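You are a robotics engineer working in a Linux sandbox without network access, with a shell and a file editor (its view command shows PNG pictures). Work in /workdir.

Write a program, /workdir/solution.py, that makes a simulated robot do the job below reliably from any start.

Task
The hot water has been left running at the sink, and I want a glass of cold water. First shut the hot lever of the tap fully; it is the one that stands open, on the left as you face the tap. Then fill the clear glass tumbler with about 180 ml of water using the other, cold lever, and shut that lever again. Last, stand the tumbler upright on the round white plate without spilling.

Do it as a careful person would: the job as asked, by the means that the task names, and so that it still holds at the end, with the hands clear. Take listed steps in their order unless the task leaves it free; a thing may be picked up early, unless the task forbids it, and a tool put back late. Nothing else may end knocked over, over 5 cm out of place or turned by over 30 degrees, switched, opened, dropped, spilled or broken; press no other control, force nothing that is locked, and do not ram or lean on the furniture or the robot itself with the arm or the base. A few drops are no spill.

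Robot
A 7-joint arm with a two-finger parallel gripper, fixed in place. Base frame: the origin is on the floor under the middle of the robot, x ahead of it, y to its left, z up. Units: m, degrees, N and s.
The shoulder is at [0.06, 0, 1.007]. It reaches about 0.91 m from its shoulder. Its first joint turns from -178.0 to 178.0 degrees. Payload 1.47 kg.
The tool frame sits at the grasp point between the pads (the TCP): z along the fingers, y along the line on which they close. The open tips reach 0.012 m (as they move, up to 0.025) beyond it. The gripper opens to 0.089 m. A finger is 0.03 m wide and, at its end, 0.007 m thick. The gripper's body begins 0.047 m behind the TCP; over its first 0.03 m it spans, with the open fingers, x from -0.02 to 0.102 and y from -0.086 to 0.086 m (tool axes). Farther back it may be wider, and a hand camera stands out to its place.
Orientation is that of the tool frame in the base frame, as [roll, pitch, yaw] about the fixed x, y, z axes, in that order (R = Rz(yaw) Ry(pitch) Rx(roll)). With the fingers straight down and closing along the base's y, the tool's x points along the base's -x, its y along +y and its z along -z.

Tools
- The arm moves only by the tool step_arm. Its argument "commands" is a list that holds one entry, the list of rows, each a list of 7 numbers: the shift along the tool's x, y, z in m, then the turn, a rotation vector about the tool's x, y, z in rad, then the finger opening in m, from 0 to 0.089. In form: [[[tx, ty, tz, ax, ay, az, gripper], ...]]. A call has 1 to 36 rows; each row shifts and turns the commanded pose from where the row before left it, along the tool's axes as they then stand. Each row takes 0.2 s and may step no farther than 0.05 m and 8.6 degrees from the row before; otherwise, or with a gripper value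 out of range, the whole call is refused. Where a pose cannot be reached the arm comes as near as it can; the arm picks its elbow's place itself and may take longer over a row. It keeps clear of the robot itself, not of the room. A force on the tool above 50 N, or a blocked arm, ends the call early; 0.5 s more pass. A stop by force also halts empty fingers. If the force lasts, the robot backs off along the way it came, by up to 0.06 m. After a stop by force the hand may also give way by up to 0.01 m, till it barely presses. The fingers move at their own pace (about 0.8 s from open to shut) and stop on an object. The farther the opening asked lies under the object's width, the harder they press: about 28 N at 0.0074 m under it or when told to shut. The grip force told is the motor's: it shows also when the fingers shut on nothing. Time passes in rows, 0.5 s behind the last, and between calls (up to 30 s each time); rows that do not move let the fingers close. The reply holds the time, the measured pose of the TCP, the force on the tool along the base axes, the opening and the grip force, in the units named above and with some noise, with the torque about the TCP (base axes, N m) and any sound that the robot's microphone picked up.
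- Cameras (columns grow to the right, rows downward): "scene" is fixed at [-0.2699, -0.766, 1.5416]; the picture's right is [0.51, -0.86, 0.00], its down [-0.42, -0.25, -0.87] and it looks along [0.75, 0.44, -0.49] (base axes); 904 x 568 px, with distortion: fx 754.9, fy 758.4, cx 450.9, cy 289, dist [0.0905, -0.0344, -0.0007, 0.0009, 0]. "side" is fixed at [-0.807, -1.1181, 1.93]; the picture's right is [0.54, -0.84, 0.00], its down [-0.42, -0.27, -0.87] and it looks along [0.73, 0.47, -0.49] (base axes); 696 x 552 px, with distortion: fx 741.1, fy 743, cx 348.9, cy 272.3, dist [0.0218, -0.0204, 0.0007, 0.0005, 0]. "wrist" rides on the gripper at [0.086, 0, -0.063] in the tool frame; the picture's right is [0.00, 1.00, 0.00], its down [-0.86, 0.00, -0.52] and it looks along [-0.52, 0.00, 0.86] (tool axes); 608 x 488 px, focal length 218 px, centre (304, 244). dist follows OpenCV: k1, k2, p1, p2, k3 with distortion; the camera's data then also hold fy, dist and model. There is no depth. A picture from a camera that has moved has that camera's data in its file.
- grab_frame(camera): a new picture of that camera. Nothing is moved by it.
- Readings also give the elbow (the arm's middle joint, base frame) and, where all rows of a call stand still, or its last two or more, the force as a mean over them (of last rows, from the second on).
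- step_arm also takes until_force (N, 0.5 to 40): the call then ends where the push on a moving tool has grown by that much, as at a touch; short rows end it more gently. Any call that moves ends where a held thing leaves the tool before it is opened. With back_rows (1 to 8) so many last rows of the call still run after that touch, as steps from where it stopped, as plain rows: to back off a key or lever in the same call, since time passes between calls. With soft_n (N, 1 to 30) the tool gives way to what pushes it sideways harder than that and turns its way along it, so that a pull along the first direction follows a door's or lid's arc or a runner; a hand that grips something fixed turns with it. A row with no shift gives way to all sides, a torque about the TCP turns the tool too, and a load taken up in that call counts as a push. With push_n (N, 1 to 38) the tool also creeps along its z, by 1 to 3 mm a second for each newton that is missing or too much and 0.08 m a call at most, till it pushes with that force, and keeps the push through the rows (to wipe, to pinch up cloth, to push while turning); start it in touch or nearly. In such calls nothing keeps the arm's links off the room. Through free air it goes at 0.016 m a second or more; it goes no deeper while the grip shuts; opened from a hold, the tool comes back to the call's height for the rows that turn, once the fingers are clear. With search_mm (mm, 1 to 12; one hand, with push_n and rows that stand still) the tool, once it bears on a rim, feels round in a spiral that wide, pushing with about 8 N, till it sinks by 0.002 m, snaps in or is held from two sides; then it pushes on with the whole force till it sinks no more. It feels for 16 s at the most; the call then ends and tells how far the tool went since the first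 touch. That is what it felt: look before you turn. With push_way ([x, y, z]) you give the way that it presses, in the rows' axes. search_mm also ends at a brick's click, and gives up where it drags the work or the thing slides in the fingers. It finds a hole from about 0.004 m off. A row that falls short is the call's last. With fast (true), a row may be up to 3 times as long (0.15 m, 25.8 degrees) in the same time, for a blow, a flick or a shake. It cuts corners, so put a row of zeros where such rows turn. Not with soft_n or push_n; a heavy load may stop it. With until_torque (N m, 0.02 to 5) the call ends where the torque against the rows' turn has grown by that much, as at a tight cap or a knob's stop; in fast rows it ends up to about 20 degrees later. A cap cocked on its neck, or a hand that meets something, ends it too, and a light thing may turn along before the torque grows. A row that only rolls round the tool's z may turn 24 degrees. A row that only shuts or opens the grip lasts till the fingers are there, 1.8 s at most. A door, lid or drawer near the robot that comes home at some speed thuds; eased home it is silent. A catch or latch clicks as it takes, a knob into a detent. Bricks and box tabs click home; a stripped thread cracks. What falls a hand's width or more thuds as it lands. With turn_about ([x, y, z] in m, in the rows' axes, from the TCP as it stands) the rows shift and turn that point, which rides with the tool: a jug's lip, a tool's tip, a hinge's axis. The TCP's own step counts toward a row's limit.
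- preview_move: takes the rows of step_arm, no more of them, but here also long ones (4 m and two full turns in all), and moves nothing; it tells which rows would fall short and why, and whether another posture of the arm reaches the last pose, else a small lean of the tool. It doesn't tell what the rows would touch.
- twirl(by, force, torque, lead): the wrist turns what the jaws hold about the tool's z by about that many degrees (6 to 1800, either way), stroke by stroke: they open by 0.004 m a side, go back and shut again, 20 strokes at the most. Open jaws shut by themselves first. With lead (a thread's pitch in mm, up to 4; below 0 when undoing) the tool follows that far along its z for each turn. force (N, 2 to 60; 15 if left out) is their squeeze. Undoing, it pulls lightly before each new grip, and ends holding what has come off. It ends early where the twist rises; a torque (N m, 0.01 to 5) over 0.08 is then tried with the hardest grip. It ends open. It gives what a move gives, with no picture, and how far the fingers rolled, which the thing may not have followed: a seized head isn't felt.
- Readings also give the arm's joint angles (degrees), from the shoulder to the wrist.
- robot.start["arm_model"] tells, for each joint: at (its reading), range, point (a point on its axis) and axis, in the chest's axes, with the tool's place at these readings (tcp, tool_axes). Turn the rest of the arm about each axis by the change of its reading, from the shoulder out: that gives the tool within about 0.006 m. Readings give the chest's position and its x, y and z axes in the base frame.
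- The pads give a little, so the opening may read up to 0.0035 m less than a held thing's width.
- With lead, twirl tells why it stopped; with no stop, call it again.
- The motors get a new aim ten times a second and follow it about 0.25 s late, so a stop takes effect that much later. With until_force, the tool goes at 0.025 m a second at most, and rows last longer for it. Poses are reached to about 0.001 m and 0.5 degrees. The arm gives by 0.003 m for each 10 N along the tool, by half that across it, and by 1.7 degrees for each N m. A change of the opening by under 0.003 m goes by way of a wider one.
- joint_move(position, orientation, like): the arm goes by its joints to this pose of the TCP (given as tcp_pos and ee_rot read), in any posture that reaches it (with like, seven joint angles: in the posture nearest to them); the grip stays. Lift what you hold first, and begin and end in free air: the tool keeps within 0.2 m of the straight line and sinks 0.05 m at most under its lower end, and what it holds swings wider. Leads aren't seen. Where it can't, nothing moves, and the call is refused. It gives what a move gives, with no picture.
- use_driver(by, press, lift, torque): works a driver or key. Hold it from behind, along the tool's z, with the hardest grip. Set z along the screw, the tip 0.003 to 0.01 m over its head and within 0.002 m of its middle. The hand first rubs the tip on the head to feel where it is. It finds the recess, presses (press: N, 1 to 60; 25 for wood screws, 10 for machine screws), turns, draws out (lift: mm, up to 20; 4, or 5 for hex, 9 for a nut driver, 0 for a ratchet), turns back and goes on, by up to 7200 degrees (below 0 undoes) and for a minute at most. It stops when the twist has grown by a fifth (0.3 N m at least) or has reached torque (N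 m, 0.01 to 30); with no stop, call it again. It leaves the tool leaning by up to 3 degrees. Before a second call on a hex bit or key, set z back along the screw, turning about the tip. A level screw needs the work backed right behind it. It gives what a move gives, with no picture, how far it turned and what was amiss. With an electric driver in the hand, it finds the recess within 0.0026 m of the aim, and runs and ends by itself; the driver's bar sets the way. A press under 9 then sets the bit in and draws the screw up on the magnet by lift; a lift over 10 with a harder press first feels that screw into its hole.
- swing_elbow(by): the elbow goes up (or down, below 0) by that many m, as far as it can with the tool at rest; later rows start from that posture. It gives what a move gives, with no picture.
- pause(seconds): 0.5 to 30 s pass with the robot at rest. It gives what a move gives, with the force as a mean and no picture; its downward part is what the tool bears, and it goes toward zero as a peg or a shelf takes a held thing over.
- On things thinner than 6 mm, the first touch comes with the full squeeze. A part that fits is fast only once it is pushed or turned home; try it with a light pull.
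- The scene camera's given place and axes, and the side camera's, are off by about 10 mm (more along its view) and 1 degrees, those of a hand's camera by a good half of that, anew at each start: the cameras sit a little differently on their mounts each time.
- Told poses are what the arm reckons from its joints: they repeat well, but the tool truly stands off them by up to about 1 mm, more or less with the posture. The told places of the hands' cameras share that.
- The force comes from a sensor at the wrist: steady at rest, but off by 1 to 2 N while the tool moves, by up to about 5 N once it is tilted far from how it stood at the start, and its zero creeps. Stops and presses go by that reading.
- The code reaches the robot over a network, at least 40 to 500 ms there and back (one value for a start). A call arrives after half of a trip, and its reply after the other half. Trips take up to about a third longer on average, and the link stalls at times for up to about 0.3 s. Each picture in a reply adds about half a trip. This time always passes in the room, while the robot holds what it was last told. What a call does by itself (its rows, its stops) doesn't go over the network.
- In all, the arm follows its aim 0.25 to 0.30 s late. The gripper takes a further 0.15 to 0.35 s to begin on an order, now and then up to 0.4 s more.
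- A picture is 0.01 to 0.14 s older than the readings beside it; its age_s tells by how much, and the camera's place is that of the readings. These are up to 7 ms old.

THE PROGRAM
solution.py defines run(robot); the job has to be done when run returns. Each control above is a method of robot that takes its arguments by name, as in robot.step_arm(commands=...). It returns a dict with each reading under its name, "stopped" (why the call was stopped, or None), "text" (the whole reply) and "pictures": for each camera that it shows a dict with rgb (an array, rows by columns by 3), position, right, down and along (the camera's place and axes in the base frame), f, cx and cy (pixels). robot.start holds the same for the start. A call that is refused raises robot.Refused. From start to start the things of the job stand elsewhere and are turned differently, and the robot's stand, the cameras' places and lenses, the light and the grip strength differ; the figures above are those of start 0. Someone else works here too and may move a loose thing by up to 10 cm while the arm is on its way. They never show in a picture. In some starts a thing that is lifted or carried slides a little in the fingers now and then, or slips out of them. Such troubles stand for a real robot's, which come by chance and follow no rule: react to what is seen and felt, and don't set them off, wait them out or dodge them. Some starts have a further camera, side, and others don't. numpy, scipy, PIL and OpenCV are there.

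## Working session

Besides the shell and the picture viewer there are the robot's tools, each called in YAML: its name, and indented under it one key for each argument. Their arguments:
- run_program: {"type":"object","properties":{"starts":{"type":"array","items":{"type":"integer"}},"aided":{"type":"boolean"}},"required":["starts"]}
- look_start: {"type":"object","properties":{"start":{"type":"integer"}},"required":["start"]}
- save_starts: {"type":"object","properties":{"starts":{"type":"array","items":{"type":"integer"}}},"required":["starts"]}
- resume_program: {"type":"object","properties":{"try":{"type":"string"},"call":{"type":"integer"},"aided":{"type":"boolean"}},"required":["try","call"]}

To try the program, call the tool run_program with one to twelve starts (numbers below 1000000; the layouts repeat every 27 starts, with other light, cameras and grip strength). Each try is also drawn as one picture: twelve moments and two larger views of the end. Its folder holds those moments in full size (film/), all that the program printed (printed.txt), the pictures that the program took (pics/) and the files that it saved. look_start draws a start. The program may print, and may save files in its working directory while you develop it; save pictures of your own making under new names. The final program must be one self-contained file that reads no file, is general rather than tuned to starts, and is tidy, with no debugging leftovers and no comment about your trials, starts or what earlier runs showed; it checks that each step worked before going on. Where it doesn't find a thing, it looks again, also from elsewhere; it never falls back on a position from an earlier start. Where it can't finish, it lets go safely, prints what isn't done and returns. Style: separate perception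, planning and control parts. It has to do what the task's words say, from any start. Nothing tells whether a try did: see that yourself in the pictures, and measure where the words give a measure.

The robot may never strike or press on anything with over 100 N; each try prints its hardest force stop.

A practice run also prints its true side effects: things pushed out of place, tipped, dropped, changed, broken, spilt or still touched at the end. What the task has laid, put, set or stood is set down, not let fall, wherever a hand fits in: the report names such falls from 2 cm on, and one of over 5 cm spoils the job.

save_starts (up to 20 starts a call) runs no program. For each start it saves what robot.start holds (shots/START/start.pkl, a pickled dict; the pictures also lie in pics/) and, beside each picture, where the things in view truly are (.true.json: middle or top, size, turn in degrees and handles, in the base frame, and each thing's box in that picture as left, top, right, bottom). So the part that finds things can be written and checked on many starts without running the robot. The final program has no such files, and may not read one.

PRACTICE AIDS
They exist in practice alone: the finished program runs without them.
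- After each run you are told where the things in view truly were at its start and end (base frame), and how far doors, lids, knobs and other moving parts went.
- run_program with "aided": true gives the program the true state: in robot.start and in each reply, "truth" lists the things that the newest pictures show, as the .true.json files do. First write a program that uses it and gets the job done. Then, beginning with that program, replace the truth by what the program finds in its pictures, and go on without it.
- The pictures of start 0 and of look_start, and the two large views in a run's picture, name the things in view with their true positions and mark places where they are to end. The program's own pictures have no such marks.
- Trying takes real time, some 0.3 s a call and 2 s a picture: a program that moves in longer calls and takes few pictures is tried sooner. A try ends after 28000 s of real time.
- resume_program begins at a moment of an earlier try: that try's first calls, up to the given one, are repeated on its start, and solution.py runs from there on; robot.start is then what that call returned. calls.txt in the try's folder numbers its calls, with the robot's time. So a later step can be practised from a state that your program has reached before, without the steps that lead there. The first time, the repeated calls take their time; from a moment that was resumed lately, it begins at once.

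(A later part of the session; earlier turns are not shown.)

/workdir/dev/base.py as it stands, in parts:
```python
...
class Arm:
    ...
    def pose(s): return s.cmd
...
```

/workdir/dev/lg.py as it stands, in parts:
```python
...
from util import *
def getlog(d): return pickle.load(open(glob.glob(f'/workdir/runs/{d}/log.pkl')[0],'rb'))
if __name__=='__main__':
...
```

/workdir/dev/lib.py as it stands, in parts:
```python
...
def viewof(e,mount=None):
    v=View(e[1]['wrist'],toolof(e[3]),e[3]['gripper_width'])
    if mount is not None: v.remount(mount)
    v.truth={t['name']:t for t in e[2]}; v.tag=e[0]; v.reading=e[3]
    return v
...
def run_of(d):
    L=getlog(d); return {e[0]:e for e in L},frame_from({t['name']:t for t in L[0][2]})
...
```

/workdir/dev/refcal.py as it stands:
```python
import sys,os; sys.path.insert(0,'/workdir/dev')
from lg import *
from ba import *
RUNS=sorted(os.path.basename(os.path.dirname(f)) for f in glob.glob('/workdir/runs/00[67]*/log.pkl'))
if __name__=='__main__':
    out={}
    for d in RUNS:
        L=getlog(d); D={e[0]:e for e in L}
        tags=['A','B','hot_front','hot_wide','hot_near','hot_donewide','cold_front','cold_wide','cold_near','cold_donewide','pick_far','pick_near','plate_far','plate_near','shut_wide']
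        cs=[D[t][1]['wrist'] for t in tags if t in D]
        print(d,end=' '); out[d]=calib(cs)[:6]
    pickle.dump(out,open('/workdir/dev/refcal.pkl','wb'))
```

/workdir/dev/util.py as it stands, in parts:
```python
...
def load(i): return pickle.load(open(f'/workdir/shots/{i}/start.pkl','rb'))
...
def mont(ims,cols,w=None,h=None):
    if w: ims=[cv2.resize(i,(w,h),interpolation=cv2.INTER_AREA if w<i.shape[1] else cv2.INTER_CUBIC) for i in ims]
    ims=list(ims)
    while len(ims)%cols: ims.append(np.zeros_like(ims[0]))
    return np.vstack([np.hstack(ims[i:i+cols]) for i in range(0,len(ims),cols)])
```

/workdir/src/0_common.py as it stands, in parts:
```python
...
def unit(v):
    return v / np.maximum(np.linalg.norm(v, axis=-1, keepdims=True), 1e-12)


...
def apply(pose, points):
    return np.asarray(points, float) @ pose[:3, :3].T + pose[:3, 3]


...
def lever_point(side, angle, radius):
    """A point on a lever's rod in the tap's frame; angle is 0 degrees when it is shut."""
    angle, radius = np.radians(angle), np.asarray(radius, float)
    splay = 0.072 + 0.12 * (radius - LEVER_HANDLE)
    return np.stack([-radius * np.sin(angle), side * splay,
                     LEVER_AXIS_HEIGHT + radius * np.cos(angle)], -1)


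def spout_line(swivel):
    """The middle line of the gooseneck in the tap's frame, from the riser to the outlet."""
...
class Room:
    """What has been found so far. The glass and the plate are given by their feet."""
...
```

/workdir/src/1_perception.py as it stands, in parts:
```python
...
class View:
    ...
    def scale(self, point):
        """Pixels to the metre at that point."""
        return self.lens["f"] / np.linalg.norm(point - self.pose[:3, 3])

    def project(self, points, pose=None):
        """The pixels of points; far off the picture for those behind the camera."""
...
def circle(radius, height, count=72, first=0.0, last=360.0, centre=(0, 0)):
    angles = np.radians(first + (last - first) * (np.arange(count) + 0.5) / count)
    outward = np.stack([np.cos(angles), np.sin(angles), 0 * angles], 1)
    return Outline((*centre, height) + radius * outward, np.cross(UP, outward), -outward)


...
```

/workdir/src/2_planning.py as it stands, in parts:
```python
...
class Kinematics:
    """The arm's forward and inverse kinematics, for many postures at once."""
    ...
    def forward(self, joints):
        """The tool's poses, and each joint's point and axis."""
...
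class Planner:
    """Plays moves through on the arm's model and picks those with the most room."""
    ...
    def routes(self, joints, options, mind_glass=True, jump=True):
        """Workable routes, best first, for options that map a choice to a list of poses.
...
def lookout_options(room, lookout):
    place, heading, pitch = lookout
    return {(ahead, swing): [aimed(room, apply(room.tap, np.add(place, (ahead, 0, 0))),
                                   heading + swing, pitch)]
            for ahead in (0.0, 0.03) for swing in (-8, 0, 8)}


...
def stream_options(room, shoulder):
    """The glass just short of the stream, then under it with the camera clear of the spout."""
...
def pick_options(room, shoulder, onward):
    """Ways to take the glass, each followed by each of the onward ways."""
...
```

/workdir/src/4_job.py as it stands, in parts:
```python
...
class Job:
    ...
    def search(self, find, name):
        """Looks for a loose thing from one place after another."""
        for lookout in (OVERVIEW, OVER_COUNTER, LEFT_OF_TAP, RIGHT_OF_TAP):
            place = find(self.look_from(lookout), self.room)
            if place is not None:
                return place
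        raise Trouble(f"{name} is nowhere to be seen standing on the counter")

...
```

```bash
cd /workdir/dev; cat > t_j3.py <<'E'
from lib import *
for run in ('009_start24','009_start7'):
    L=pickle.load(open(f'/workdir/runs/{run}/log.pkl','rb')); D={e[0]:e for e in L}
    K=Kinematics(L[0][3]); print(K.limits.tolist())
    def show(a,tag,opts,mind):
        e=D[tag]; room=Room(**e[4][1]); P=Planner(K,room); b=np.array(e[3]['joint angles'])
        R=P.routes(np.array(a),opts(room),mind); print(tag,'from',np.round(a),'got',b.round(0))
        for r in R[:7]: print('     ',r.choice,r.posture.round(0),round(r.cost,2),np.abs(r.posture-b).max().round(1))
    show(L[0][3]['joint angles'],'1_survey',lambda r:lookout_options(r,OVERVIEW),True)
    show(D['1_survey'][3]['joint angles'],'2_survey',lambda r:lookout_options(r,LEFT_OF_TAP),True)
    show(D['2_survey'][3]['joint angles'],'3_survey',lambda r:lookout_options(r,RIGHT_OF_TAP),True)
    show(D['5_set_lever'][3]['joint angles'],'6_close_in',lambda r:pick_options(r,K.shoulder,stream_options(r,K.shoulder)),False)
E
python3 t_j3.py; grep -n refused ../runs/009_start7/printed.txt
```

```text
[[-175.0, 175.0], [-116.0, 118.0], [-175.0, 175.0], [-3.0, 181.0], [-175.0, 175.0], [-95.0, 178.0], [-175.0, 175.0]]
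1_survey from [  73.  -30.  -36.   97.  -18.  107. -144.] got [-41. -51.  16. 127.   8.  63.   6.]
      (0.0, 8) [-61. -57.  23. 126.  26.  68.  -8.] 0.46 20.6
      (0.03, 8) [-63. -52.  25. 124.  26.  65.  -9.] 0.47 22.6
      (0.03, 8) [-60. -50.  24. 124.  23.  63.  -7.] 0.47 18.9
      (0.0, 8) [-57. -55.  22. 126.  22.  66.  -5.] 0.47 16.1
      (0.0, 8) [-56. -55.  22. 126.  21.  66.  -5.] 0.47 15.1
      (0.0, 8) [-66. -58.  25. 125.  30.  70. -12.] 0.48 25.3
      (0.03, 8) [-66. -53.  26. 124.  28.  66. -11.] 0.48 25.3
2_survey from [-41. -51.  16. 127.   8.  63.   6.] got [-22. -10.  14. 120. -67.  48.  93.]
      (0.03, 8) [-22. -10.  14. 120. -67.  48.  93.] 0.29 0.4
      (0.0, 8) [-20. -15.  14. 124. -66.  50.  93.] 0.29 4.6
      (0.03, 8) [-14. -10.   6. 120. -69.  49.  93.] 0.29 8.7
      (0.03, 8) [-10. -10.   3. 120. -69.  50.  94.] 0.29 12.6
      (0.0, 8) [-12. -14.   7. 124. -68.  52.  94.] 0.29 10.5
      (0.0, 8) [-11. -14.   7. 124. -68.  52.  94.] 0.29 11.2
      (0.03, 0) [-11.  -6.   8. 115. -67.  60.  97.] 0.31 12.4
3_survey from [-22. -10.  14. 120. -67.  48.  93.] got [ 11. -50. -78. 128. -11.  17. -45.]
      (0.0, 0) [ 11. -50. -78. 128. -11.  17. -45.] 2.46 0.2
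      (0.0, 8) [ 13. -49. -79. 122.   3.  26. -62.] 2.46 16.6
      (0.0, -8) [ 11. -52. -80. 130. -39.  12. -16.] 3.2 29.4
6_close_in from [-68.  -8.  -9. 125.  78.  34. -98.] got [ 75. -59. -84. 120.  12.  46. -85.]
      (np.float64(104.9401420479962), 30) [ 75. -59. -85. 120.  12.  46. -86.] 2.71 0.6
      (np.float64(104.9401420479962), 15) [ 75. -59. -85. 120.  12.  46. -86.] 2.72 0.6
      (np.float64(104.9401420479962), 0) [ 75. -59. -85. 120.  12.  46. -86.] 2.77 0.6
      (np.float64(89.9401420479962), 30) [ 69. -77. -79. 137. -30.  26. -47.] 2.94 41.4
      (np.float64(89.9401420479962), 15) [ 69. -77. -79. 137. -30.  26. -47.] 3.05 41.4
      (np.float64(89.9401420479962), -15) [ 69. -77. -79. 137. -30.  26. -47.] 3.06 41.4
      (np.float64(104.9401420479962), -15) [ 75. -59. -85. 120.  12.  46. -86.] 3.09 0.6
[[-175.0, 175.0], [-116.0, 118.0], [-175.0, 175.0], [-3.0, 181.0], [-175.0, 175.0], [-95.0, 178.0], [-175.0, 175.0]]
1_survey from [-84.  -7.  -0.  85.   0. 102.  95.] got [ -96.  -38.   15.  104. -148.  -78.  147.]
      (0.0, -8) [-13. -64.  -9. 131. -25.  76.  23.] 0.24 154.6
      (0.03, -8) [-12. -60. -12. 130. -26.  72.  23.] 0.24 150.8
      (0.0, -8) [-14. -64.  -9. 131. -24.  76.  23.] 0.24 154.2
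      (0.03, -8) [-15. -59. -11. 130. -24.  71.  21.] 0.25 149.6
      (0.0, -8) [-10. -65. -10. 131. -27.  77.  25.] 0.25 155.7
      (0.03, -8) [ -8. -60. -13. 129. -29.  74.  26.] 0.25 152.1
      (0.0, 0) [ -8. -66. -13. 131. -25.  76.  17.] 0.26 154.6
2_survey from [ -96.  -38.   15.  104. -148.  -78.  147.] got [-29. -40.   3. 147. -62.  34.  78.]
      (0.0, 8) [-28. -40.   3. 147. -62.  34.  78.] 0.38 0.7
      (0.0, 8) [-27. -40.   2. 147. -63.  35.  79.] 0.38 2.3
      (0.03, 8) [-49. -36.  16. 144. -52.  23.  72.] 0.58 19.7
      (0.03, 8) [-57. -38.  23. 145. -43.  19.  65.] 0.6 28.3
      (0.03, 8) [-30. -34.   2. 142. -65.  32.  80.] 0.64 6.5
      (0.03, 8) [-29. -34.   1. 142. -66.  33.  80.] 0.65 6.6
      (0.0, 8) [-106.  -55.   45.  124. -133.  -38.  168.] 0.99 89.6
3_survey from [-29. -40.   3. 147. -62.  34.  78.] got [ 16. -69. -82. 100. -20.  49. -57.]
6_close_in from [ -78.    6.  -22.  109.   74.   56. -102.] got [ 39. -76. -72. 141.  -4.  51. -73.]
      (np.float64(95.39106481106978), 30) [ 45. -92. -73. 140. -24.  55. -57.] 2.64 20.1
      (np.float64(95.39106481106978), 15) [ 45. -92. -73. 140. -24.  55. -57.] 2.91 20.1
      (np.float64(80.39106481106978), 30) [ 32. -94. -72. 155. -34.  41. -43.] 2.97 30.5
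      (np.float64(80.39106481106978), 30) [  35. -102.  -72.  154.  -44.   46.  -36.] 3.91 40.0
      (np.float64(80.39106481106978), 15) [  35. -102.  -72.  154.  -44.   46.  -36.] 3.99 40.0
      (np.float64(80.39106481106978), 15) [ 32. -94. -72. 155. -34.  41. -43.] 4.12 30.5
      (np.float64(80.39106481106978), 0) [  35. -102.  -72.  154.  -44.   46.  -36.] 4.17 40.0
```

View /workdir/runs/009_start24/film/09_215s.png

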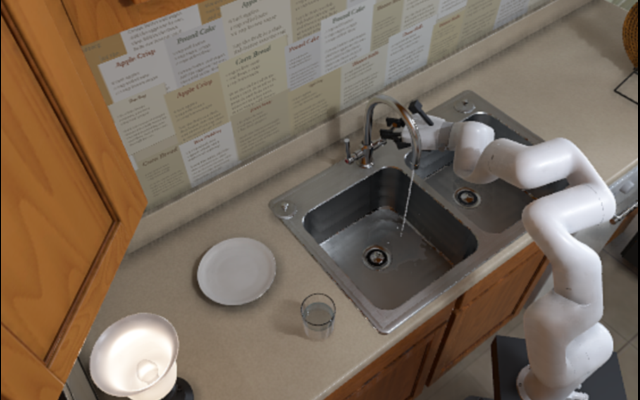

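```bash
cd /workdir; grep -c refused runs/00[5-9]*/printed.txt; grep -n "joint_move\|def jump\|def travel\|def goto" dev/collect.py dev/base.py | head; sed -n 1,30p runs/007_start5/printed.txt | cut -c1-200
```

```text
runs/005_start1/printed.txt:0
runs/006_start16/printed.txt:2
runs/006_start3/printed.txt:0
runs/007_start0/printed.txt:0
runs/007_start11/printed.txt:0
runs/007_start13/printed.txt:1
runs/007_start2/printed.txt:1
runs/007_start20/printed.txt:0
runs/007_start22/printed.txt:0
runs/007_start24/printed.txt:5
runs/007_start5/printed.txt:0
runs/007_start7/printed.txt:2
runs/007_start9/printed.txt:0
runs/008_start7/printed.txt:0
runs/009_start24/printed.txt:9
runs/009_start7/printed.txt:0
dev/base.py:25:    def jump(s,p,R,seed):
dev/base.py:27:        return s.note(s.robot.joint_move(position=list(map(float,p)),orientation=list(map(float,Rot.from_matrix(R).as_euler('xyz',degrees=True))),like=list(map(float,q))),'jump')
jump 2.5 err [0.0005 0.2   ] F [-0.4, 0.1, 0.0] T [-0.02, -0.05, -0.04] w 0.0888 0.1 q [ 22 -51  26 123  30  66 -15] None [0. 8.] [ 21. -52.  26. 123.  31.  66. -16.] 0.26
A 3.8 err [0.0006 0.2172] F [-0.53, 0.19, 0.08] T [-0.02, -0.06, -0.05] w 0.0888 0.1 q [ 22 -51  26 123  30  66 -15] None [('hot ', 60.0), ('tumb', [0.071, 0.552, 0.96])]
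jump 7.3 err [0.0005 0.1212] F [-0.7, 0.0, 0.0] T [0.0, -0.06, -0.04] w 0.0888 0.0 q [ 66 -12  14 122 -67  46  92] None [0. 8.] [ 67. -12.  13. 122. -67.  46.  92.] 0.36
B 8.6 err [0.0004 0.1212] F [-0.64, 0.07, 0.09] T [0.0, -0.04, -0.04] w 0.0888 0.0 q [ 66 -12  14 122 -67  46  92] None [('hot ', 60.0), ('tumb', [0.071, 0.552, 0.96]), ('cold', 0.0)]
jump 11.1 err [0.0009 0.3227] F [-0.3, 0.0, 0.0] T [-0.01, -0.03, -0.04] w 0.0888 0.0 q [ 73 -40  -6 144 -53  35  63] None [30 34] [ 72. -40.  -6. 144. -53.  35.  63.] 2.48
hot_front 12.4 err [0.0004 0.2626] F [-0.62, 0.2, -0.01] T [-0.01, -0.05, -0.06] w 0.0888 0.0 q [ 73 -40  -6 144 -53  35  63] None [('hot ', 60.0), ('tumb', [0.071, 0.552, 0.96]), ('cold', 0.0)]
hot_wide 16.3 err [0.0006 0.3255] F [-0.76, 0.27, 0.11] T [0.0, -0.01, -0.08] w 0.0399 0.1 q [  55   -5    7  135 -132   40  156] None [('hot ', 60.0), ('tumb', [0.071, 0.552, 0.96]), ('cold', 0.0)]
hot_near 19.8 err [0.0005 0.1531] F [-0.88, 0.16, 0.01] T [0.0, -0.02, -0.09] w 0.0399 0.1 q [  50   10    3  122 -147   37  166] None [('hot ', 60.0), ('tumb', [0.071, 0.552, 0.96]), ('cold', 0.0)]
gripped 24.8 err [0.0011 0.3161] F [-1.21, 1.34, 0.21] T [-0.03, -0.01, 0.04] w 0.0132 27.7 q [  51   19    0  111 -149   34  167] None
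stroke 29.6 err [0. 0.] F [-1.4, -1.9, 1.1] T [0.26, 0.04, -0.01] w 0.0144 26.9 q [ 51  32   4  81 -67  41  76] stopped in row 19: the force on the tool changed by as much as was asked; the commanded 
hot_done 34.0 err [0.0037 0.8225] F [-0.5, 0.24, -0.17] T [-0.02, -0.06, -0.04] w 0.0399 0.0 q [ 54  25   5  88 -67  45  77] None [('hot ', -0.0), ('tumb', [0.071, 0.552, 0.96]), ('cold', 0.0)]
hot_donewide 37.4 err [0.0051 0.8099] F [-0.57, 0.26, 0.03] T [-0.02, -0.03, -0.04] w 0.0399 0.1 q [ 61  18   9  87 -63  58  76] None [('hot ', -0.0), ('tumb', [0.071, 0.552, 0.96]), ('cold', 0.0)]
out 40.7 err [0.0038 1.1276] F [-0.6, 0.3, 0.0] T [-0.03, -0.06, -0.06] w 0.0399 0.1 q [ 66 -39   0 145 -48  32  59] None
jump 45.0 err [0.0005 0.1804] F [-0.6, 0.4, 0.0] T [-0.04, -0.04, -0.08] w 0.0399 0.0 q [ 14 -29  -5 135  53  42 -75] None [30 34] [ 15. -29.  -5. 135.  53.  42. -75.] 1.1
cold_front 46.3 err [0.0002 0.1804] F [-0.66, 0.44, 0.12] T [-0.05, -0.04, -0.09] w 0.0399 0.2 q [ 14 -29  -5 135  53  42 -75] None [('hot ', -0.0), ('tumb', [0.071, 0.552, 0.96]), ('cold', 0.0)]
cold_wide 50.6 err [0.0003 0.0551] F [-0.69, 0.62, 0.16] T [-0.06, -0.05, -0.1] w 0.0399 0.1 q [ 17  25  -6  76  61  66 -81] None [('hot ', -0.0), ('tumb', [0.071, 0.552, 0.96]), ('cold', 0.0)]
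cold_near 54.0 err [0.0003 0.0551] F [-0.52, 0.49, 0.25] T [-0.06, -0.04, -0.08] w 0.0399 0.1 q [ 25  28  -2  81  63  52 -82] None [('hot ', -0.0), ('tumb', [0.071, 0.552, 0.96]), ('cold', 0.0)]
gripped 59.0 err [0.0007 0.195 ] F [0.93, 1.0, 0.08] T [-0.03, -0.07, -0.02] w 0.0129 28.0 q [ 27  35   0  76  63  48 -82] None
stroke 60.9 err [0.0018 0.3998] F [2.9, 1.8, 0.2] T [-0.03, 0.02, -0.01] w 0.0129 27.7 q [  17   29   11   94  101   44 -129] None [-0.0235 -0.0733  1.0271]
cold_done 65.7 err [2.000e-04 2.167e-01] F [-0.66, 0.45, 0.24] T [-0.05, -0.01, -0.12] w 0.0405 0.0 q [  12   21   10  103  101   49 -130] None [('hot ', -0.0), ('tumb', [0.071, 0.552, 0.96]), ('cold'
cold_donewide 69.0 err [0.0003 0.2342] F [-0.77, 0.44, 0.13] T [-0.03, -0.01, -0.12] w 0.0405 0.0 q [   4   15    5  107   93   60 -125] None [('hot ', -0.0), ('tumb', [0.071, 0.552, 0.96]), ('cold', 
out 72.0 err [0.0003 0.1651] F [-0.5, 0.4, -0.1] T [-0.03, -0.05, -0.09] w 0.0405 0.1 q [ -1 -29   7 134  60  48 -79] None
jump 75.5 err [0.0015 0.2696] F [-0.5, 0.4, 0.3] T [-0.03, -0.04, 0.0] w 0.0405 0.1 q [  33   -9   24  132   83   71 -120] None [89. 25.] [  34.   -9.   23.  132.   83.   71. -120.] 1.3
pick_far 78.5 err [0.0004 0.1875] F [-0.39, 0.35, 0.28] T [-0.05, -0.05, -0.01] w 0.0888 0.1 q [  33  -10   24  132   83   71 -120] None [('hot ', -0.0), ('tumb', [0.071, 0.552, 0.96])]
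pick_near 81.7 err [0.0008 0.1875] F [-0.34, 0.5, 0.28] T [-0.05, -0.04, 0.01] w 0.0888 0.1 q [  35    0   27  135   88   63 -131] None [('hot ', -0.0), ('tumb', [0.071, 0.552, 0.96])]
pick_in 86.6 err [0.0005 0.1286] F [-0.35, 0.42, 0.23] T [-0.04, -0.04, -0.01] w 0.0888 0.0 q [  40    5   32  130   92   54 -130] None [('hot ', -0.0), ('tumb', [0.071, 0.552, 0.96])]
tare 89.7 err [0.0005 0.1286] F [-0.41, 0.46, 0.31] T [-0.05, -0.05, 0.0] w 0.0888 0.1 q [  40    5   32  130   92   54 -130] None
pick_up 94.2 err [0.0007 0.1286] F [-0.44, 0.51, -2.43] T [-0.06, -0.06, -0.01] w 0.0789 27.8 q [  40    1   32  129   90   56 -125] None [('hot ', -0.0), ('tumb', [0.07, 0.552, 0.994])]
weigh 97.3 err [0.0007 0.1286] F [-0.43, 0.55, -2.46] T [-0.05, -0.04, 0.0] w 0.0789 28.0 q [  40    1   32  129   90   56 -125] None
fill0 106.7 err [0.0011 0.225 ] F [-0.83, 0.61, 0.15] T [-0.07, -0.03, -0.15] w 0.078 28.1 q [  15  -10    6  145  106   48 -132] None [('hot ', -0.0), ('tumb', [0.466, 0.303, 0.929]), ('cold', 20.8)]
```

```bash
cd /workdir/dev; grep -h refused ../runs/00[67]*/printed.txt | cut -c1-200; cat > t_j4.py <<'E'
from lib import *
import re
rows=[]
for d in RUNS:
    L=getlog(d); 
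    st=pickle.load(open(f'/workdir/shots/{d.split("start")[1]}/start.pkl','rb')); K=Kinematics(st); prev=np.array(st['joint angles'])
    for line in open(f'/workdir/runs/{d}/printed.txt'):
        m=re.search(r' q \[([^\]]*)\]',line)
        if not m: continue
        q=np.array(m.group(1).split(),float)
        if line.startswith('jump'):
            req=np.array(re.findall(r'\[([^\]]*)\]',line)[-1].split(),float)
            def feat(b):
                s=np.linspace(0,1,41)[:,None]; T,P,_=K.forward(prev+s*(b-prev)); p=T[:,:3,3]; 
                st_=np.linalg.norm(p-(p[0]+s*(p[-1]-p[0])),axis=1).max(); u=unit(p[-1]-p[0]); t=np.clip((p-p[0])@u,0,np.linalg.norm(p[-1]-p[0])); perp=np.linalg.norm(p-p[0]-t[:,None]*u,axis=1).max()
                return f'stray {st_:.3f} perp {perp:.3f} sink {min(p[0,2],p[-1,2])-p[:,2].min():.3f} elbow {P[-1,3].round(2)} minx {P[:,3,0].min():.2f}'
            bad=np.abs(req-q).max()>4
            if bad or len(sys.argv)>1: print('BAD' if bad else 'ok ',d,prev,req,feat(req),*(('got',q,feat(q)) if bad else ()))
        prev=q
E
python3 t_j4.py; python3 t_j4.py 1 | grep ^ok | sort -k20 | awk '{print}' | sed 's/.*stray/stray/' | sort | tail -12
```

```text
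refused it found no way there; nothing moved
refused it found no way there; nothing moved
refused it found no way there; nothing moved
refused it found no way there; nothing moved
refused it found no way there; nothing moved
refused it found no way there; nothing moved
refused it found no way there; nothing moved
refused it found no way there; nothing moved
refused it found no way there; nothing moved
refused it found no way there; nothing moved
BAD 006_start16 [-27.8 -14.7 -16.3  95.3  -4.1  98.8 135.8] [ -1. -72. -19. 128. -40.  86.  25.] stray 0.029 perp 0.018 sink 0.000 elbow [-0.2  -0.01  1.14] minx -0.20 got [-100.  -31.    8.  102. -148.  -78.  137.] stray 0.362 perp 0.352 sink 0.000 elbow [0.09 0.1  1.28] minx 0.02
BAD 006_start16 [-49. -54. -17. 155.  -7.  23.  -9.] [-104.    3.   -8.  101.   58.   70.  -94.] stray 0.013 perp 0.010 sink 0.010 elbow [ 0.04 -0.06  1.3 ] minx -0.09 got [-97.   3. -16. 101.  58.  70. -94.] stray 0.014 perp 0.011 sink 0.011 elbow [ 0.04 -0.06  1.3 ] minx -0.09
BAD 006_start16 [ -84.  -19.    8.  140.   62.  100. -129.] [-140.    4.   29.  102.   56.   68.  -93.] stray 0.075 perp 0.073 sink 0.000 elbow [ 0.03 -0.06  1.3 ] minx 0.03 got [-124.    4.   13.  101.   57.   69.  -93.] stray 0.070 perp 0.069 sink 0.000 elbow [ 0.03 -0.07  1.3 ] minx 0.03
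BAD 007_start0 [-29.8 -22.5 -10.1  96.   -3.9 106.3 139.6] [ 12. -65. -21. 126. -46.  84.  36.] stray 0.026 perp 0.021 sink 0.000 elbow [-0.18 -0.07  1.18] minx -0.18 got [-46. -54.  -3. 130.  -3.  64.   0.] stray 0.006 perp 0.006 sink 0.000 elbow [-0.09  0.15  1.22] minx -0.09
BAD 007_start0 [-28. -47. -27. 149. -46.  24.  30.] [-86.  -1. -16. 107.  58.  61. -90.] stray 0.040 perp 0.032 sink 0.024 elbow [ 0.05 -0.05  1.3 ] minx -0.11 got [-82.  -1. -21. 107.  58.  61. -90.] stray 0.041 perp 0.033 sink 0.027 elbow [ 0.05 -0.05  1.3 ] minx -0.11
BAD 007_start0 [ -56.  -27.   -4.  148.   73.   76. -119.] [-105.   -1.    3.  107.   58.   61.  -90.] stray 0.067 perp 0.066 sink 0.000 elbow [ 0.05 -0.05  1.3 ] minx 0.01 got [-98.  -1.  -5. 107.  59.  61. -90.] stray 0.069 perp 0.068 sink 0.000 elbow [ 0.05 -0.05  1.3 ] minx 0.01
BAD 007_start0 [-91.  -1. -12. 107.  58.  61. -90.] [ -70.  -10.    7.  132.   66.   91. -126.] stray 0.069 perp 0.068 sink 0.000 elbow [0.07 0.   1.3 ] minx 0.05 got [ -64.  -10.    1.  133.   66.   90. -126.] stray 0.069 perp 0.068 sink 0.000 elbow [ 0.06 -0.    1.3 ] minx 0.05
BAD 007_start11 [  54.4  -33.4  -11.2  105.3   -6.5  107.4 -137. ] [ -7. -58.  29. 121.  50.  78. -36.] stray 0.048 perp 0.048 sink 0.000 elbow [-0.16  0.05  1.2 ] minx -0.16 got [ 21. -48.  21. 123.  30.  64. -21.] stray 0.017 perp 0.012 sink 0.000 elbow [-0.12 -0.05  1.24] minx -0.12
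BAD 007_start2 [  43.8  -15.4   -0.2   84.5    0.   111.  -136.5] [-56. -59.  25. 123.  51.  83. -43.] stray 0.042 perp 0.026 sink 0.000 elbow [-0.05  0.2   1.2 ] minx -0.09 got [-17. -49.  12. 126.  24.  64. -22.] stray 0.024 perp 0.018 sink 0.000 elbow [-0.12  0.07  1.24] minx -0.12
BAD 007_start20 [-28. -11. -16. 119.  55.  48. -82.] [   8.    1.  -10.  122.   70.   85. -123.] stray 0.072 perp 0.071 sink 0.000 elbow [ 0.12 -0.    1.3 ] minx 0.05 got [  -3.    1.    0.  122.   70.   84. -123.] stray 0.069 perp 0.068 sink 0.000 elbow [ 0.12 -0.    1.3 ] minx 0.05
BAD 007_start22 [-28. -47. -26. 149. -44.  24.  29.] [-86.  -1. -16. 107.  58.  61. -90.] stray 0.038 perp 0.030 sink 0.025 elbow [ 0.05 -0.05  1.3 ] minx -0.11 got [-80.  -1. -22. 107.  58.  61. -90.] stray 0.040 perp 0.033 sink 0.028 elbow [ 0.05 -0.05  1.3 ] minx -0.11
BAD 007_start22 [ -57.  -13.   -1.  137.   79.   69. -120.] [-86.  -1. -16. 107.  58.  61. -90.] stray 0.059 perp 0.058 sink 0.000 elbow [ 0.05 -0.05  1.3 ] minx 0.05 got [-76.  -1. -26. 107.  58.  60. -90.] stray 0.059 perp 0.059 sink 0.000 elbow [ 0.05 -0.05  1.3 ] minx 0.05
BAD 007_start22 [-69.  -1. -33. 107.  58.  61. -89.] [ -48.  -14.   -9.  137.   78.   67. -119.] stray 0.059 perp 0.059 sink 0.000 elbow [0.04 0.01 1.3 ] minx 0.04 got [ -43.  -14.  -14.  137.   77.   66. -119.] stray 0.059 perp 0.058 sink 0.000 elbow [0.04 0.01 1.3 ] minx 0.04
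BAD 007_start7 [-84.4  -7.   -0.1  85.3   0.  101.7  95.4] [-19. -63.  -5. 131. -21.  75.  25.] stray 0.039 perp 0.033 sink 0.000 elbow [-0.17  0.07  1.19] minx -0.17 got [ -89.  -38.   16.  103. -154.  -76.  157.] stray 0.378 perp 0.372 sink 0.000 elbow [0.07 0.14 1.27] minx 0.06
BAD 007_start7 [-49. -36.  16. 144. -53.  23.  72.] [  5. -73. -31. 152. -72.  59.  53.] stray 0.066 perp 0.060 sink 0.000 elbow [-0.2  -0.05  1.14] minx -0.20 got [ -8. -67. -28. 153. -63.  47.  48.] stray 0.049 perp 0.044 sink 0.000 elbow [-0.19  0.01  1.16] minx -0.19
BAD 007_start9 [-85.9 -16.9  -0.3  79.9  -0.1 117.   93.7] [-14. -58. -16. 128. -28.  71.  21.] stray 0.025 perp 0.011 sink 0.000 elbow [-0.16  0.04  1.21] minx -0.16 got [-45. -54.  -3. 130.  -3.  64.   0.] stray 0.021 perp 0.021 sink 0.000 elbow [-0.09  0.14  1.22] minx -0.09
BAD 007_start9 [-26. -48. -28. 149. -49.  25.  33.] [-86.  -1. -16. 107.  58.  61. -90.] stray 0.040 perp 0.032 sink 0.024 elbow [ 0.05 -0.05  1.3 ] minx -0.12 got [-80.  -1. -22. 107.  58.  61. -90.] stray 0.042 perp 0.034 sink 0.027 elbow [ 0.05 -0.05  1.3 ] minx -0.12
BAD 007_start9 [ -59.  -27.   -2.  148.   74.   77. -119.] [-105.   -1.    3.  107.   58.   61.  -90.] stray 0.066 perp 0.065 sink 0.000 elbow [ 0.05 -0.05  1.3 ] minx 0.01 got [-99.  -1.  -4. 107.  58.  61. -90.] stray 0.068 perp 0.066 sink 0.000 elbow [ 0.05 -0.05  1.3 ] minx 0.01
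BAD 007_start9 [-92.  -1. -10. 106.  58.  61. -90.] [ -72.  -10.    9.  132.   67.   92. -126.] stray 0.069 perp 0.067 sink 0.000 elbow [0.07 0.   1.3 ] minx 0.05 got [ -65.  -10.    3.  132.   66.   91. -126.] stray 0.070 perp 0.069 sink 0.000 elbow [0.06 0.   1.3 ] minx 0.05
stray 0.071 perp 0.069 sink 0.000 elbow [0.01 0.09 1.29] minx 0.01
stray 0.072 perp 0.067 sink 0.000 elbow [0.07 0.02 1.3 ] minx -0.09
stray 0.072 perp 0.072 sink 0.000 elbow [0.08 0.   1.3 ] minx 0.05
stray 0.073 perp 0.071 sink 0.000 elbow [-0.01  0.06  1.29] minx -0.11
stray 0.073 perp 0.071 sink 0.000 elbow [0.04 0.03 1.3 ] minx 0.01
stray 0.074 perp 0.073 sink 0.000 elbow [-0.01  0.07  1.29] minx -0.01
stray 0.079 perp 0.073 sink 0.000 elbow [ 0.04 -0.01  1.3 ] minx -0.13
stray 0.086 perp 0.081 sink 0.000 elbow [0.06 0.01 1.3 ] minx -0.12
stray 0.105 perp 0.101 sink 0.000 elbow [-0.01 -0.21  1.2 ] minx -0.08
stray 0.106 perp 0.102 sink 0.000 elbow [-0.01 -0.21  1.2 ] minx -0.08
stray 0.166 perp 0.163 sink 0.000 elbow [-0.02  0.11  1.27] minx -0.02
stray 0.171 perp 0.171 sink 0.000 elbow [-0.14  0.11  1.2 ] minx -0.14
```

```bash
cd /workdir/dev
cat > t_crop.py <<'E'
from lib import *
FIT=pickle.load(open('fit.pkl','rb')); print(type(FIT), list(FIT.items())[0] if isinstance(FIT,dict) else FIT[0])
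D,_=run_of('007_start5'); print(list(D))
E
python3 t_crop.py; cat t_lev.py
```

```text
<class 'dict'> ('006_start16', (array([[ 0.7064,  0.7078,  0.    ,  0.3509],
       [-0.7078,  0.7064,  0.    , -0.6916],
       [ 0.    ,  0.    ,  1.    ,  0.    ],
       [ 0.    ,  0.    ,  0.    ,  1.    ]]), array([[ 1.    ,  0.0057, -0.0032, -0.002 ],
       [-0.0057,  1.    , -0.0017, -0.0022],
       [ 0.0032,  0.0017,  1.    ,  0.0154],
       [ 0.    ,  0.    ,  0.    ,  1.    ]])))
['start', 'A', 'B', 'hot_front', 'hot_wide', 'hot_near', 'hot_done', 'hot_donewide', 'cold_front', 'cold_wide', 'cold_near', 'cold_done', 'cold_donewide', 'pick_far', 'pick_near', 'pick_in', 'pick_up', 'fill0', 'fill1', 'fill2', 'fill3', 'fill4', 'fill5', 'fill6', 'park_over', 'park_open', 'park_near', 'park_far', 'shut_front', 'shut_wide', 'shut_near', 'shut_done', 'shut_donewide', 'pick2_far', 'pick2_near', 'pick2_in', 'pick2_up', 'plate_over', 'plate_open', 'plate_near', 'plate_far', 'end']
from lib import *
FIT=pickle.load(open('fit.pkl','rb')); ims=[]
for n,d in enumerate(RUNS):
    D,M=run_of(d); F,m=FIT[d]; room=Room(F); o=[]
    for side,name,tags in ((HOT,'hot tap',('A','B','hot_front','hot_wide','hot_near','hot_done','hot_donewide','cold_front')),(COLD,'cold tap',('B','cold_front','cold_wide','cold_done','cold_donewide','shut_front','shut_wide','shut_done','shut_donewide'))):
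        o=[]; S=[]
        for t in tags:
            if t not in D: continue
            v=viewof(D[t],m); a,sc=lever_scores([v],room,side); tr=v.truth.get(name,{}).get('now',np.nan); i=sc[0].argmax()
            o.append(f"{t[-6:]} {a[i]-tr:3.0f}/{sc[0,i]:.2f}/{sc[0][abs(a-a[i])>12].max():.2f}"); S.append((a,sc[0]))
        print(d[4:].ljust(8),' | '.join(o))
        if n<4: ims.append(plot(S,(-6,80),(0,1),title=d+name))
    V=[viewof(D[t],m) for t in ('A','B','hot_front','cold_front')]; a,sc=swivel_scores(V,room); print('      swivel',a[sc.argmax(1)],sc.max(1),a[sc[:3].sum(0).argmax()])
    if n<4: ims.append(plot([(a,x) for x in sc],(-60,60),(0,1),title=d))
cv2.imwrite('/workdir/v/p.png',mont(ims,3,600,300))
```

```bash
cd /workdir/dev; cat > t_crop.py <<'E'
from lib import *
FIT=pickle.load(open('fit.pkl','rb'))
def crop(v,F,side,label,half=.075):
    c=apply(F,(-.02,side*.07,1.0)); p=v.project(c); h=half*v.scale(c)
    M=np.array([[150/h,0,150-p[0]*150/h],[0,150/h,150-p[1]*150/h]])
    im=cv2.warpAffine(v.lens['rgb'][...,::-1].copy(),M,(300,300),flags=cv2.INTER_CUBIC)
    g=np.clip(128/max(im.mean(),1),1,3); im=np.clip(im*g**.8,0,255).astype(np.uint8)
    cv2.putText(im,label,(3,14),0,.45,(0,255,0),1); return im
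ims=[]
if __name__=='__main__':
  for d in ('007_start5','007_start9'):
    D,M=run_of(d); F,m=FIT[d]
    for side,t in ((1,'B'),(1,'hot_front'),(1,'hot_wide'),(1,'hot_done'),(1,'hot_donewide'),(-1,'B'),(-1,'cold_wide'),(-1,'cold_donewide'),(-1,'shut_done'),(-1,'shut_donewide')):
        ims.append(crop(viewof(D[t],m),F,side,f'{side} {t}'))
  for d in ('009_start24','009_start7'):
    L=pickle.load(open(f'/workdir/runs/{d}/log.pkl','rb')); E=[e for e in L if 'set_lever' in e[0]]; m,r=E[0][4]
    for side,e in ((1,L[3]),(-1,L[3]),(1,E[0]),(-1,E[1]),(-1,E[2])): ims.append(crop(viewof(e,m),r['tap'],side,f'{side} {e[0]}'))
  cv2.imwrite('/workdir/v/p.png',mont(ims,5,300,300))
E
python3 t_crop.py
```

```text
(no output)
```

View /workdir/v/p.png

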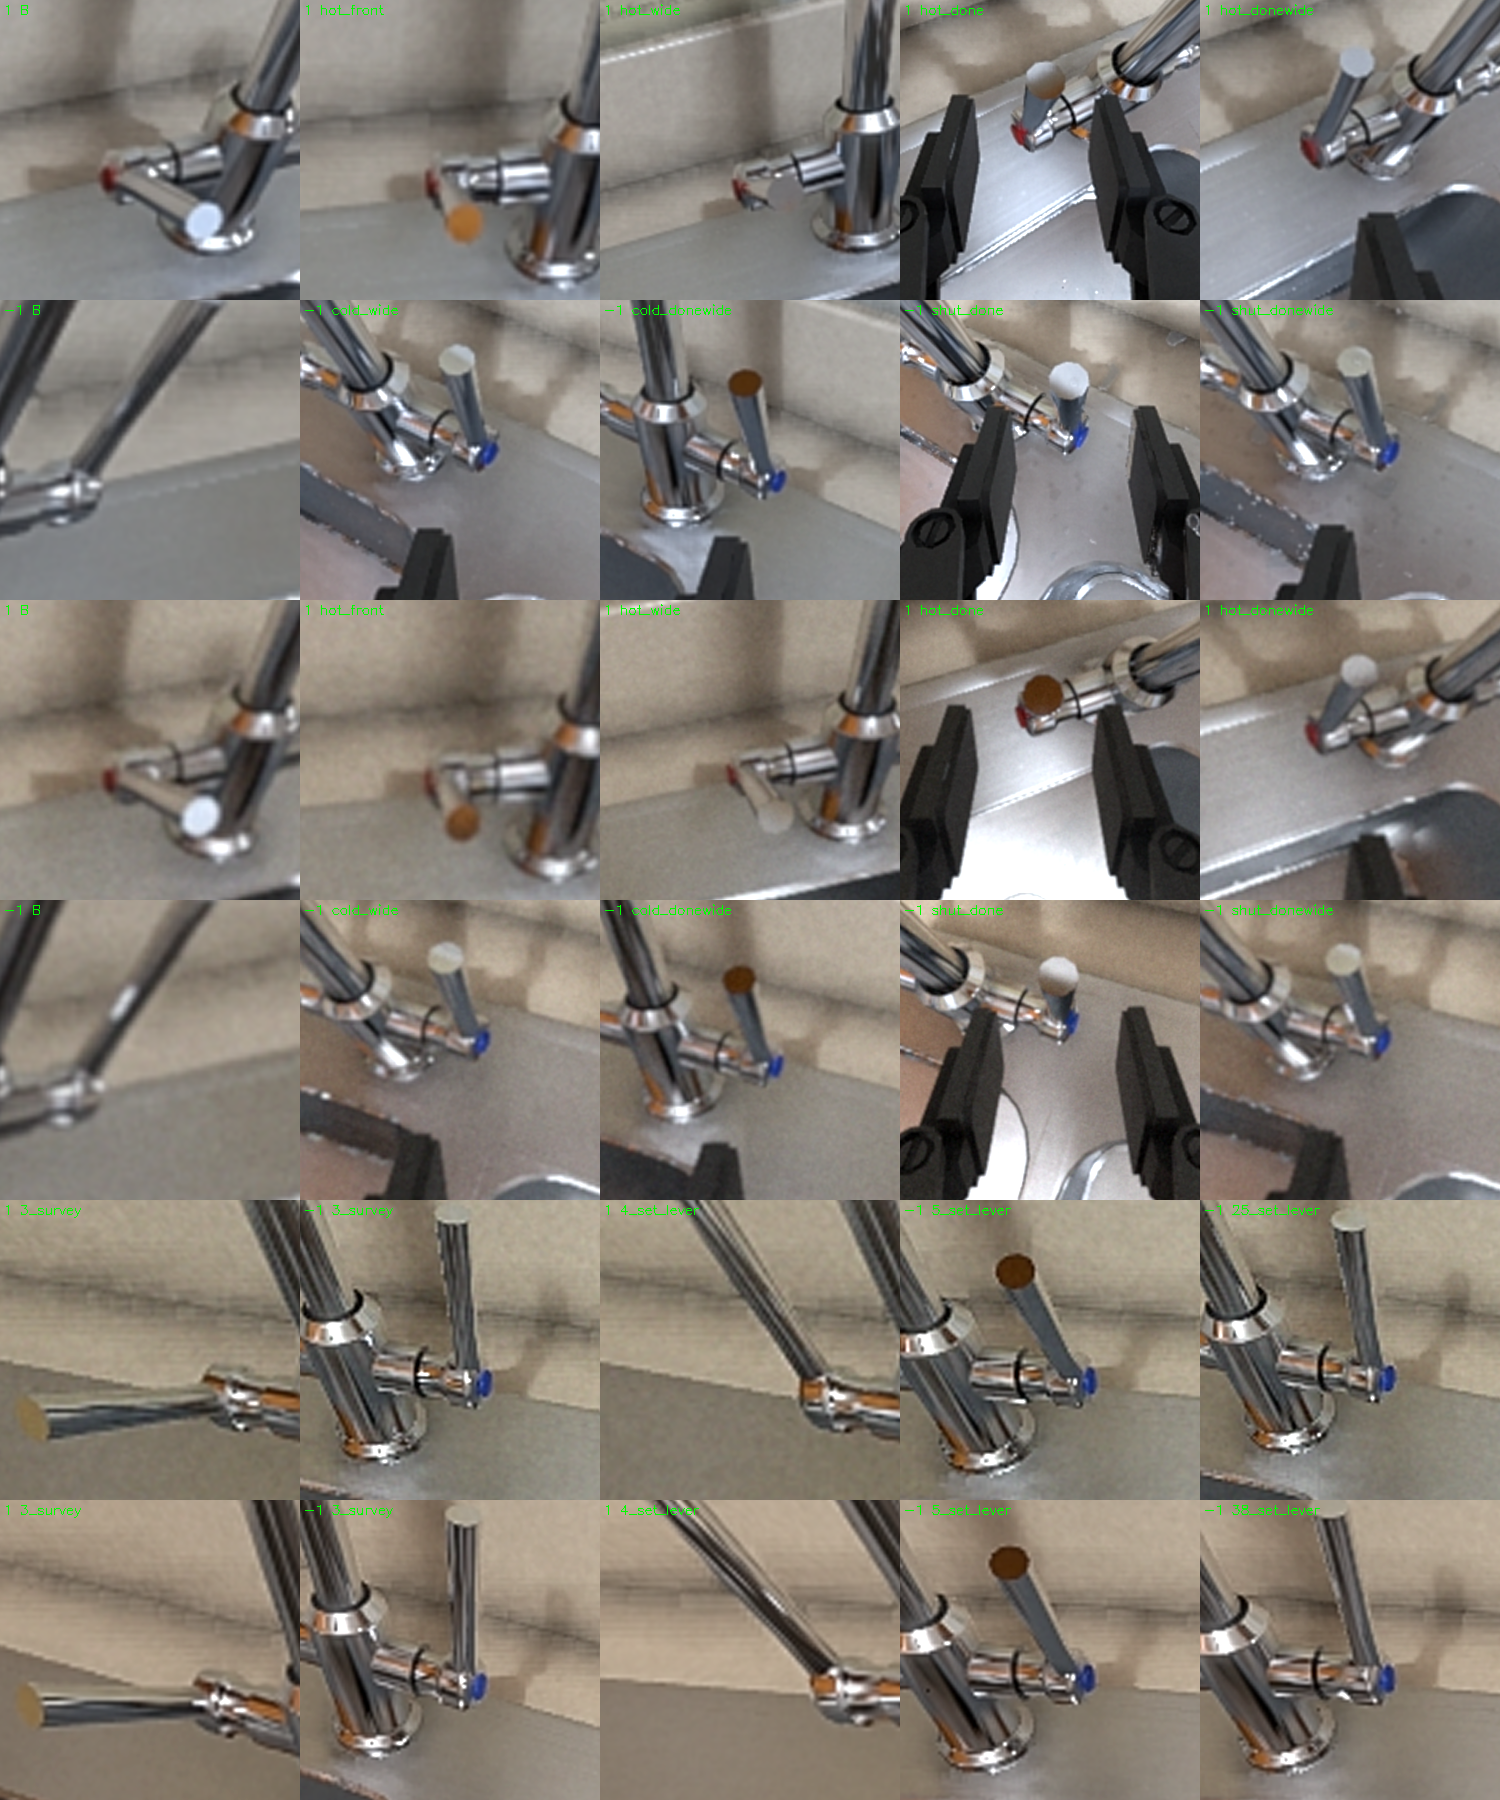

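```bash
cd /workdir/dev; cat > t_crop2.py <<'E'
from lib import *
FIT=pickle.load(open('fit.pkl','rb'))
def cases():
    C=[]
    for d in ('009_start24','009_start7'):
        L=pickle.load(open(f'/workdir/runs/{d}/log.pkl','rb')); E=[e for e in L if 'set_lever' in e[0]]; m,r=E[0][4]
        C+=[(d,viewof(L[3],m),r['tap'],1,60.),(d,viewof(E[0],m),r['tap'],1,0.),(d,viewof(L[2],m),r['tap'],-1,0.)]
    for d in RUNS:
        D,M=run_of(d); F,m=FIT[d]; C.append((d,viewof(D['B'],m),F,-1,0.))
    return C
def crop(v,F,side,ang,label,half=.11):
    c=apply(F,(-.03,side*.07,1.0)); p=v.project(c); h=half*v.scale(c); S=200/h
    M=np.array([[S,0,200-p[0]*S],[0,S,200-p[1]*S]])
    im=cv2.warpAffine(v.lens['rgb'][...,::-1].copy(),M,(400,400),flags=cv2.INTER_CUBIC)
    rad=np.linspace(0,LEVER_LENGTH,12); line=apply(F,lever_point(side,ang,rad)); al=unit(line[-1]-line[0]); aside=unit(np.cross(al,line-v.pose[:3,3])); r=np.interp(rad,(.02,LEVER_LENGTH),ROD_RADII)[:,None]
    for s in (-1,1):
        for q in v.project(line+s*r*aside): cv2.circle(im,tuple(np.round((q-p)*S+200).astype(int).tolist()),1,(0,255,0),-1)
    cv2.putText(im,label,(3,14),0,.45,(0,255,0),1); return im
if __name__=='__main__':
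    cv2.imwrite('/workdir/v/p.png',mont([crop(v,F,s,a,d) for d,v,F,s,a in cases()[:12]],4,400,400))
E
python3 t_crop2.py
```

```text
(no output)
```

View /workdir/v/p.png

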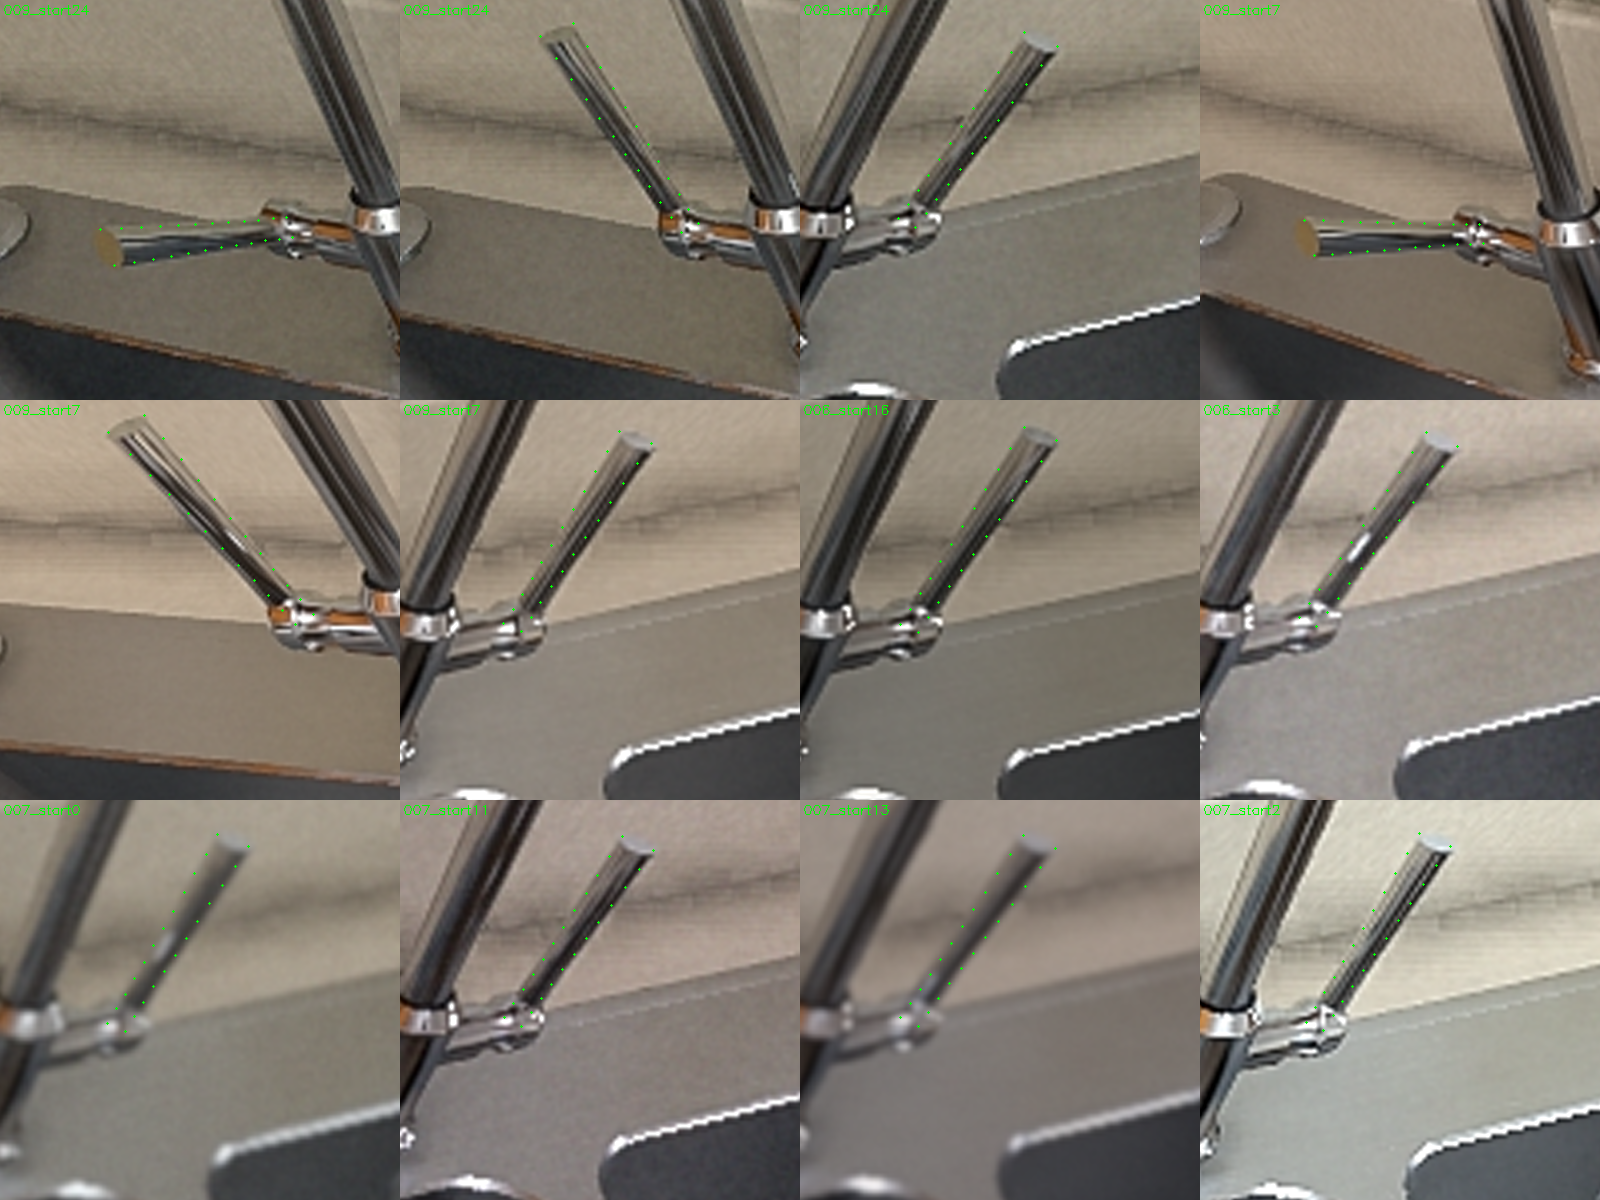

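```bash
cd /workdir/dev; cat > t_crop3.py <<'E'
from lib import *
FIT=pickle.load(open('fit.pkl','rb'))
def crop(v,F,sw,label,half=.15):
    c=apply(F,(-.11,0,1.13)); p=v.project(c); h=half*v.scale(c)*1.3; S=200/h
    M=np.array([[S,0,200-p[0]*S],[0,S,200-p[1]*S]])
    im=cv2.warpAffine(v.lens['rgb'][...,::-1].copy(),M,(400,400),flags=cv2.INTER_CUBIC)
    line=apply(F,spout_line(sw)); al=unit(np.gradient(line,axis=0)); aside=unit(np.cross(al,line-v.pose[:3,3]))
    for s in (-1,1):
        for q in v.project(line+s*.0105*aside): cv2.circle(im,tuple(np.round((q-p)*S+200).astype(int).tolist()),1,(0,255,0),-1)
    cv2.putText(im,label,(3,14),0,.45,(0,255,0),1); return im
ims=[]
for d in ('009_start24','009_start7'):
    L=pickle.load(open(f'/workdir/runs/{d}/log.pkl','rb')); E=[e for e in L if 'set_lever' in e[0]]; m,r=E[0][4]
    ims+=[crop(viewof(e,m),r['tap'],-8.2 if e is L[-1] and '24' in d else 0,e[0]) for e in (L[1],L[2],L[3],L[-1])]
for d in RUNS[2:4]:
    D,M=run_of(d); F,m=FIT[d]; ims+=[crop(viewof(D[t],m),F,0,t) for t in ('A','cold_front')]
cv2.imwrite('/workdir/v/p.png',mont(ims,4,400,400))
E
python3 t_crop3.py
```

```text
(no output)
```

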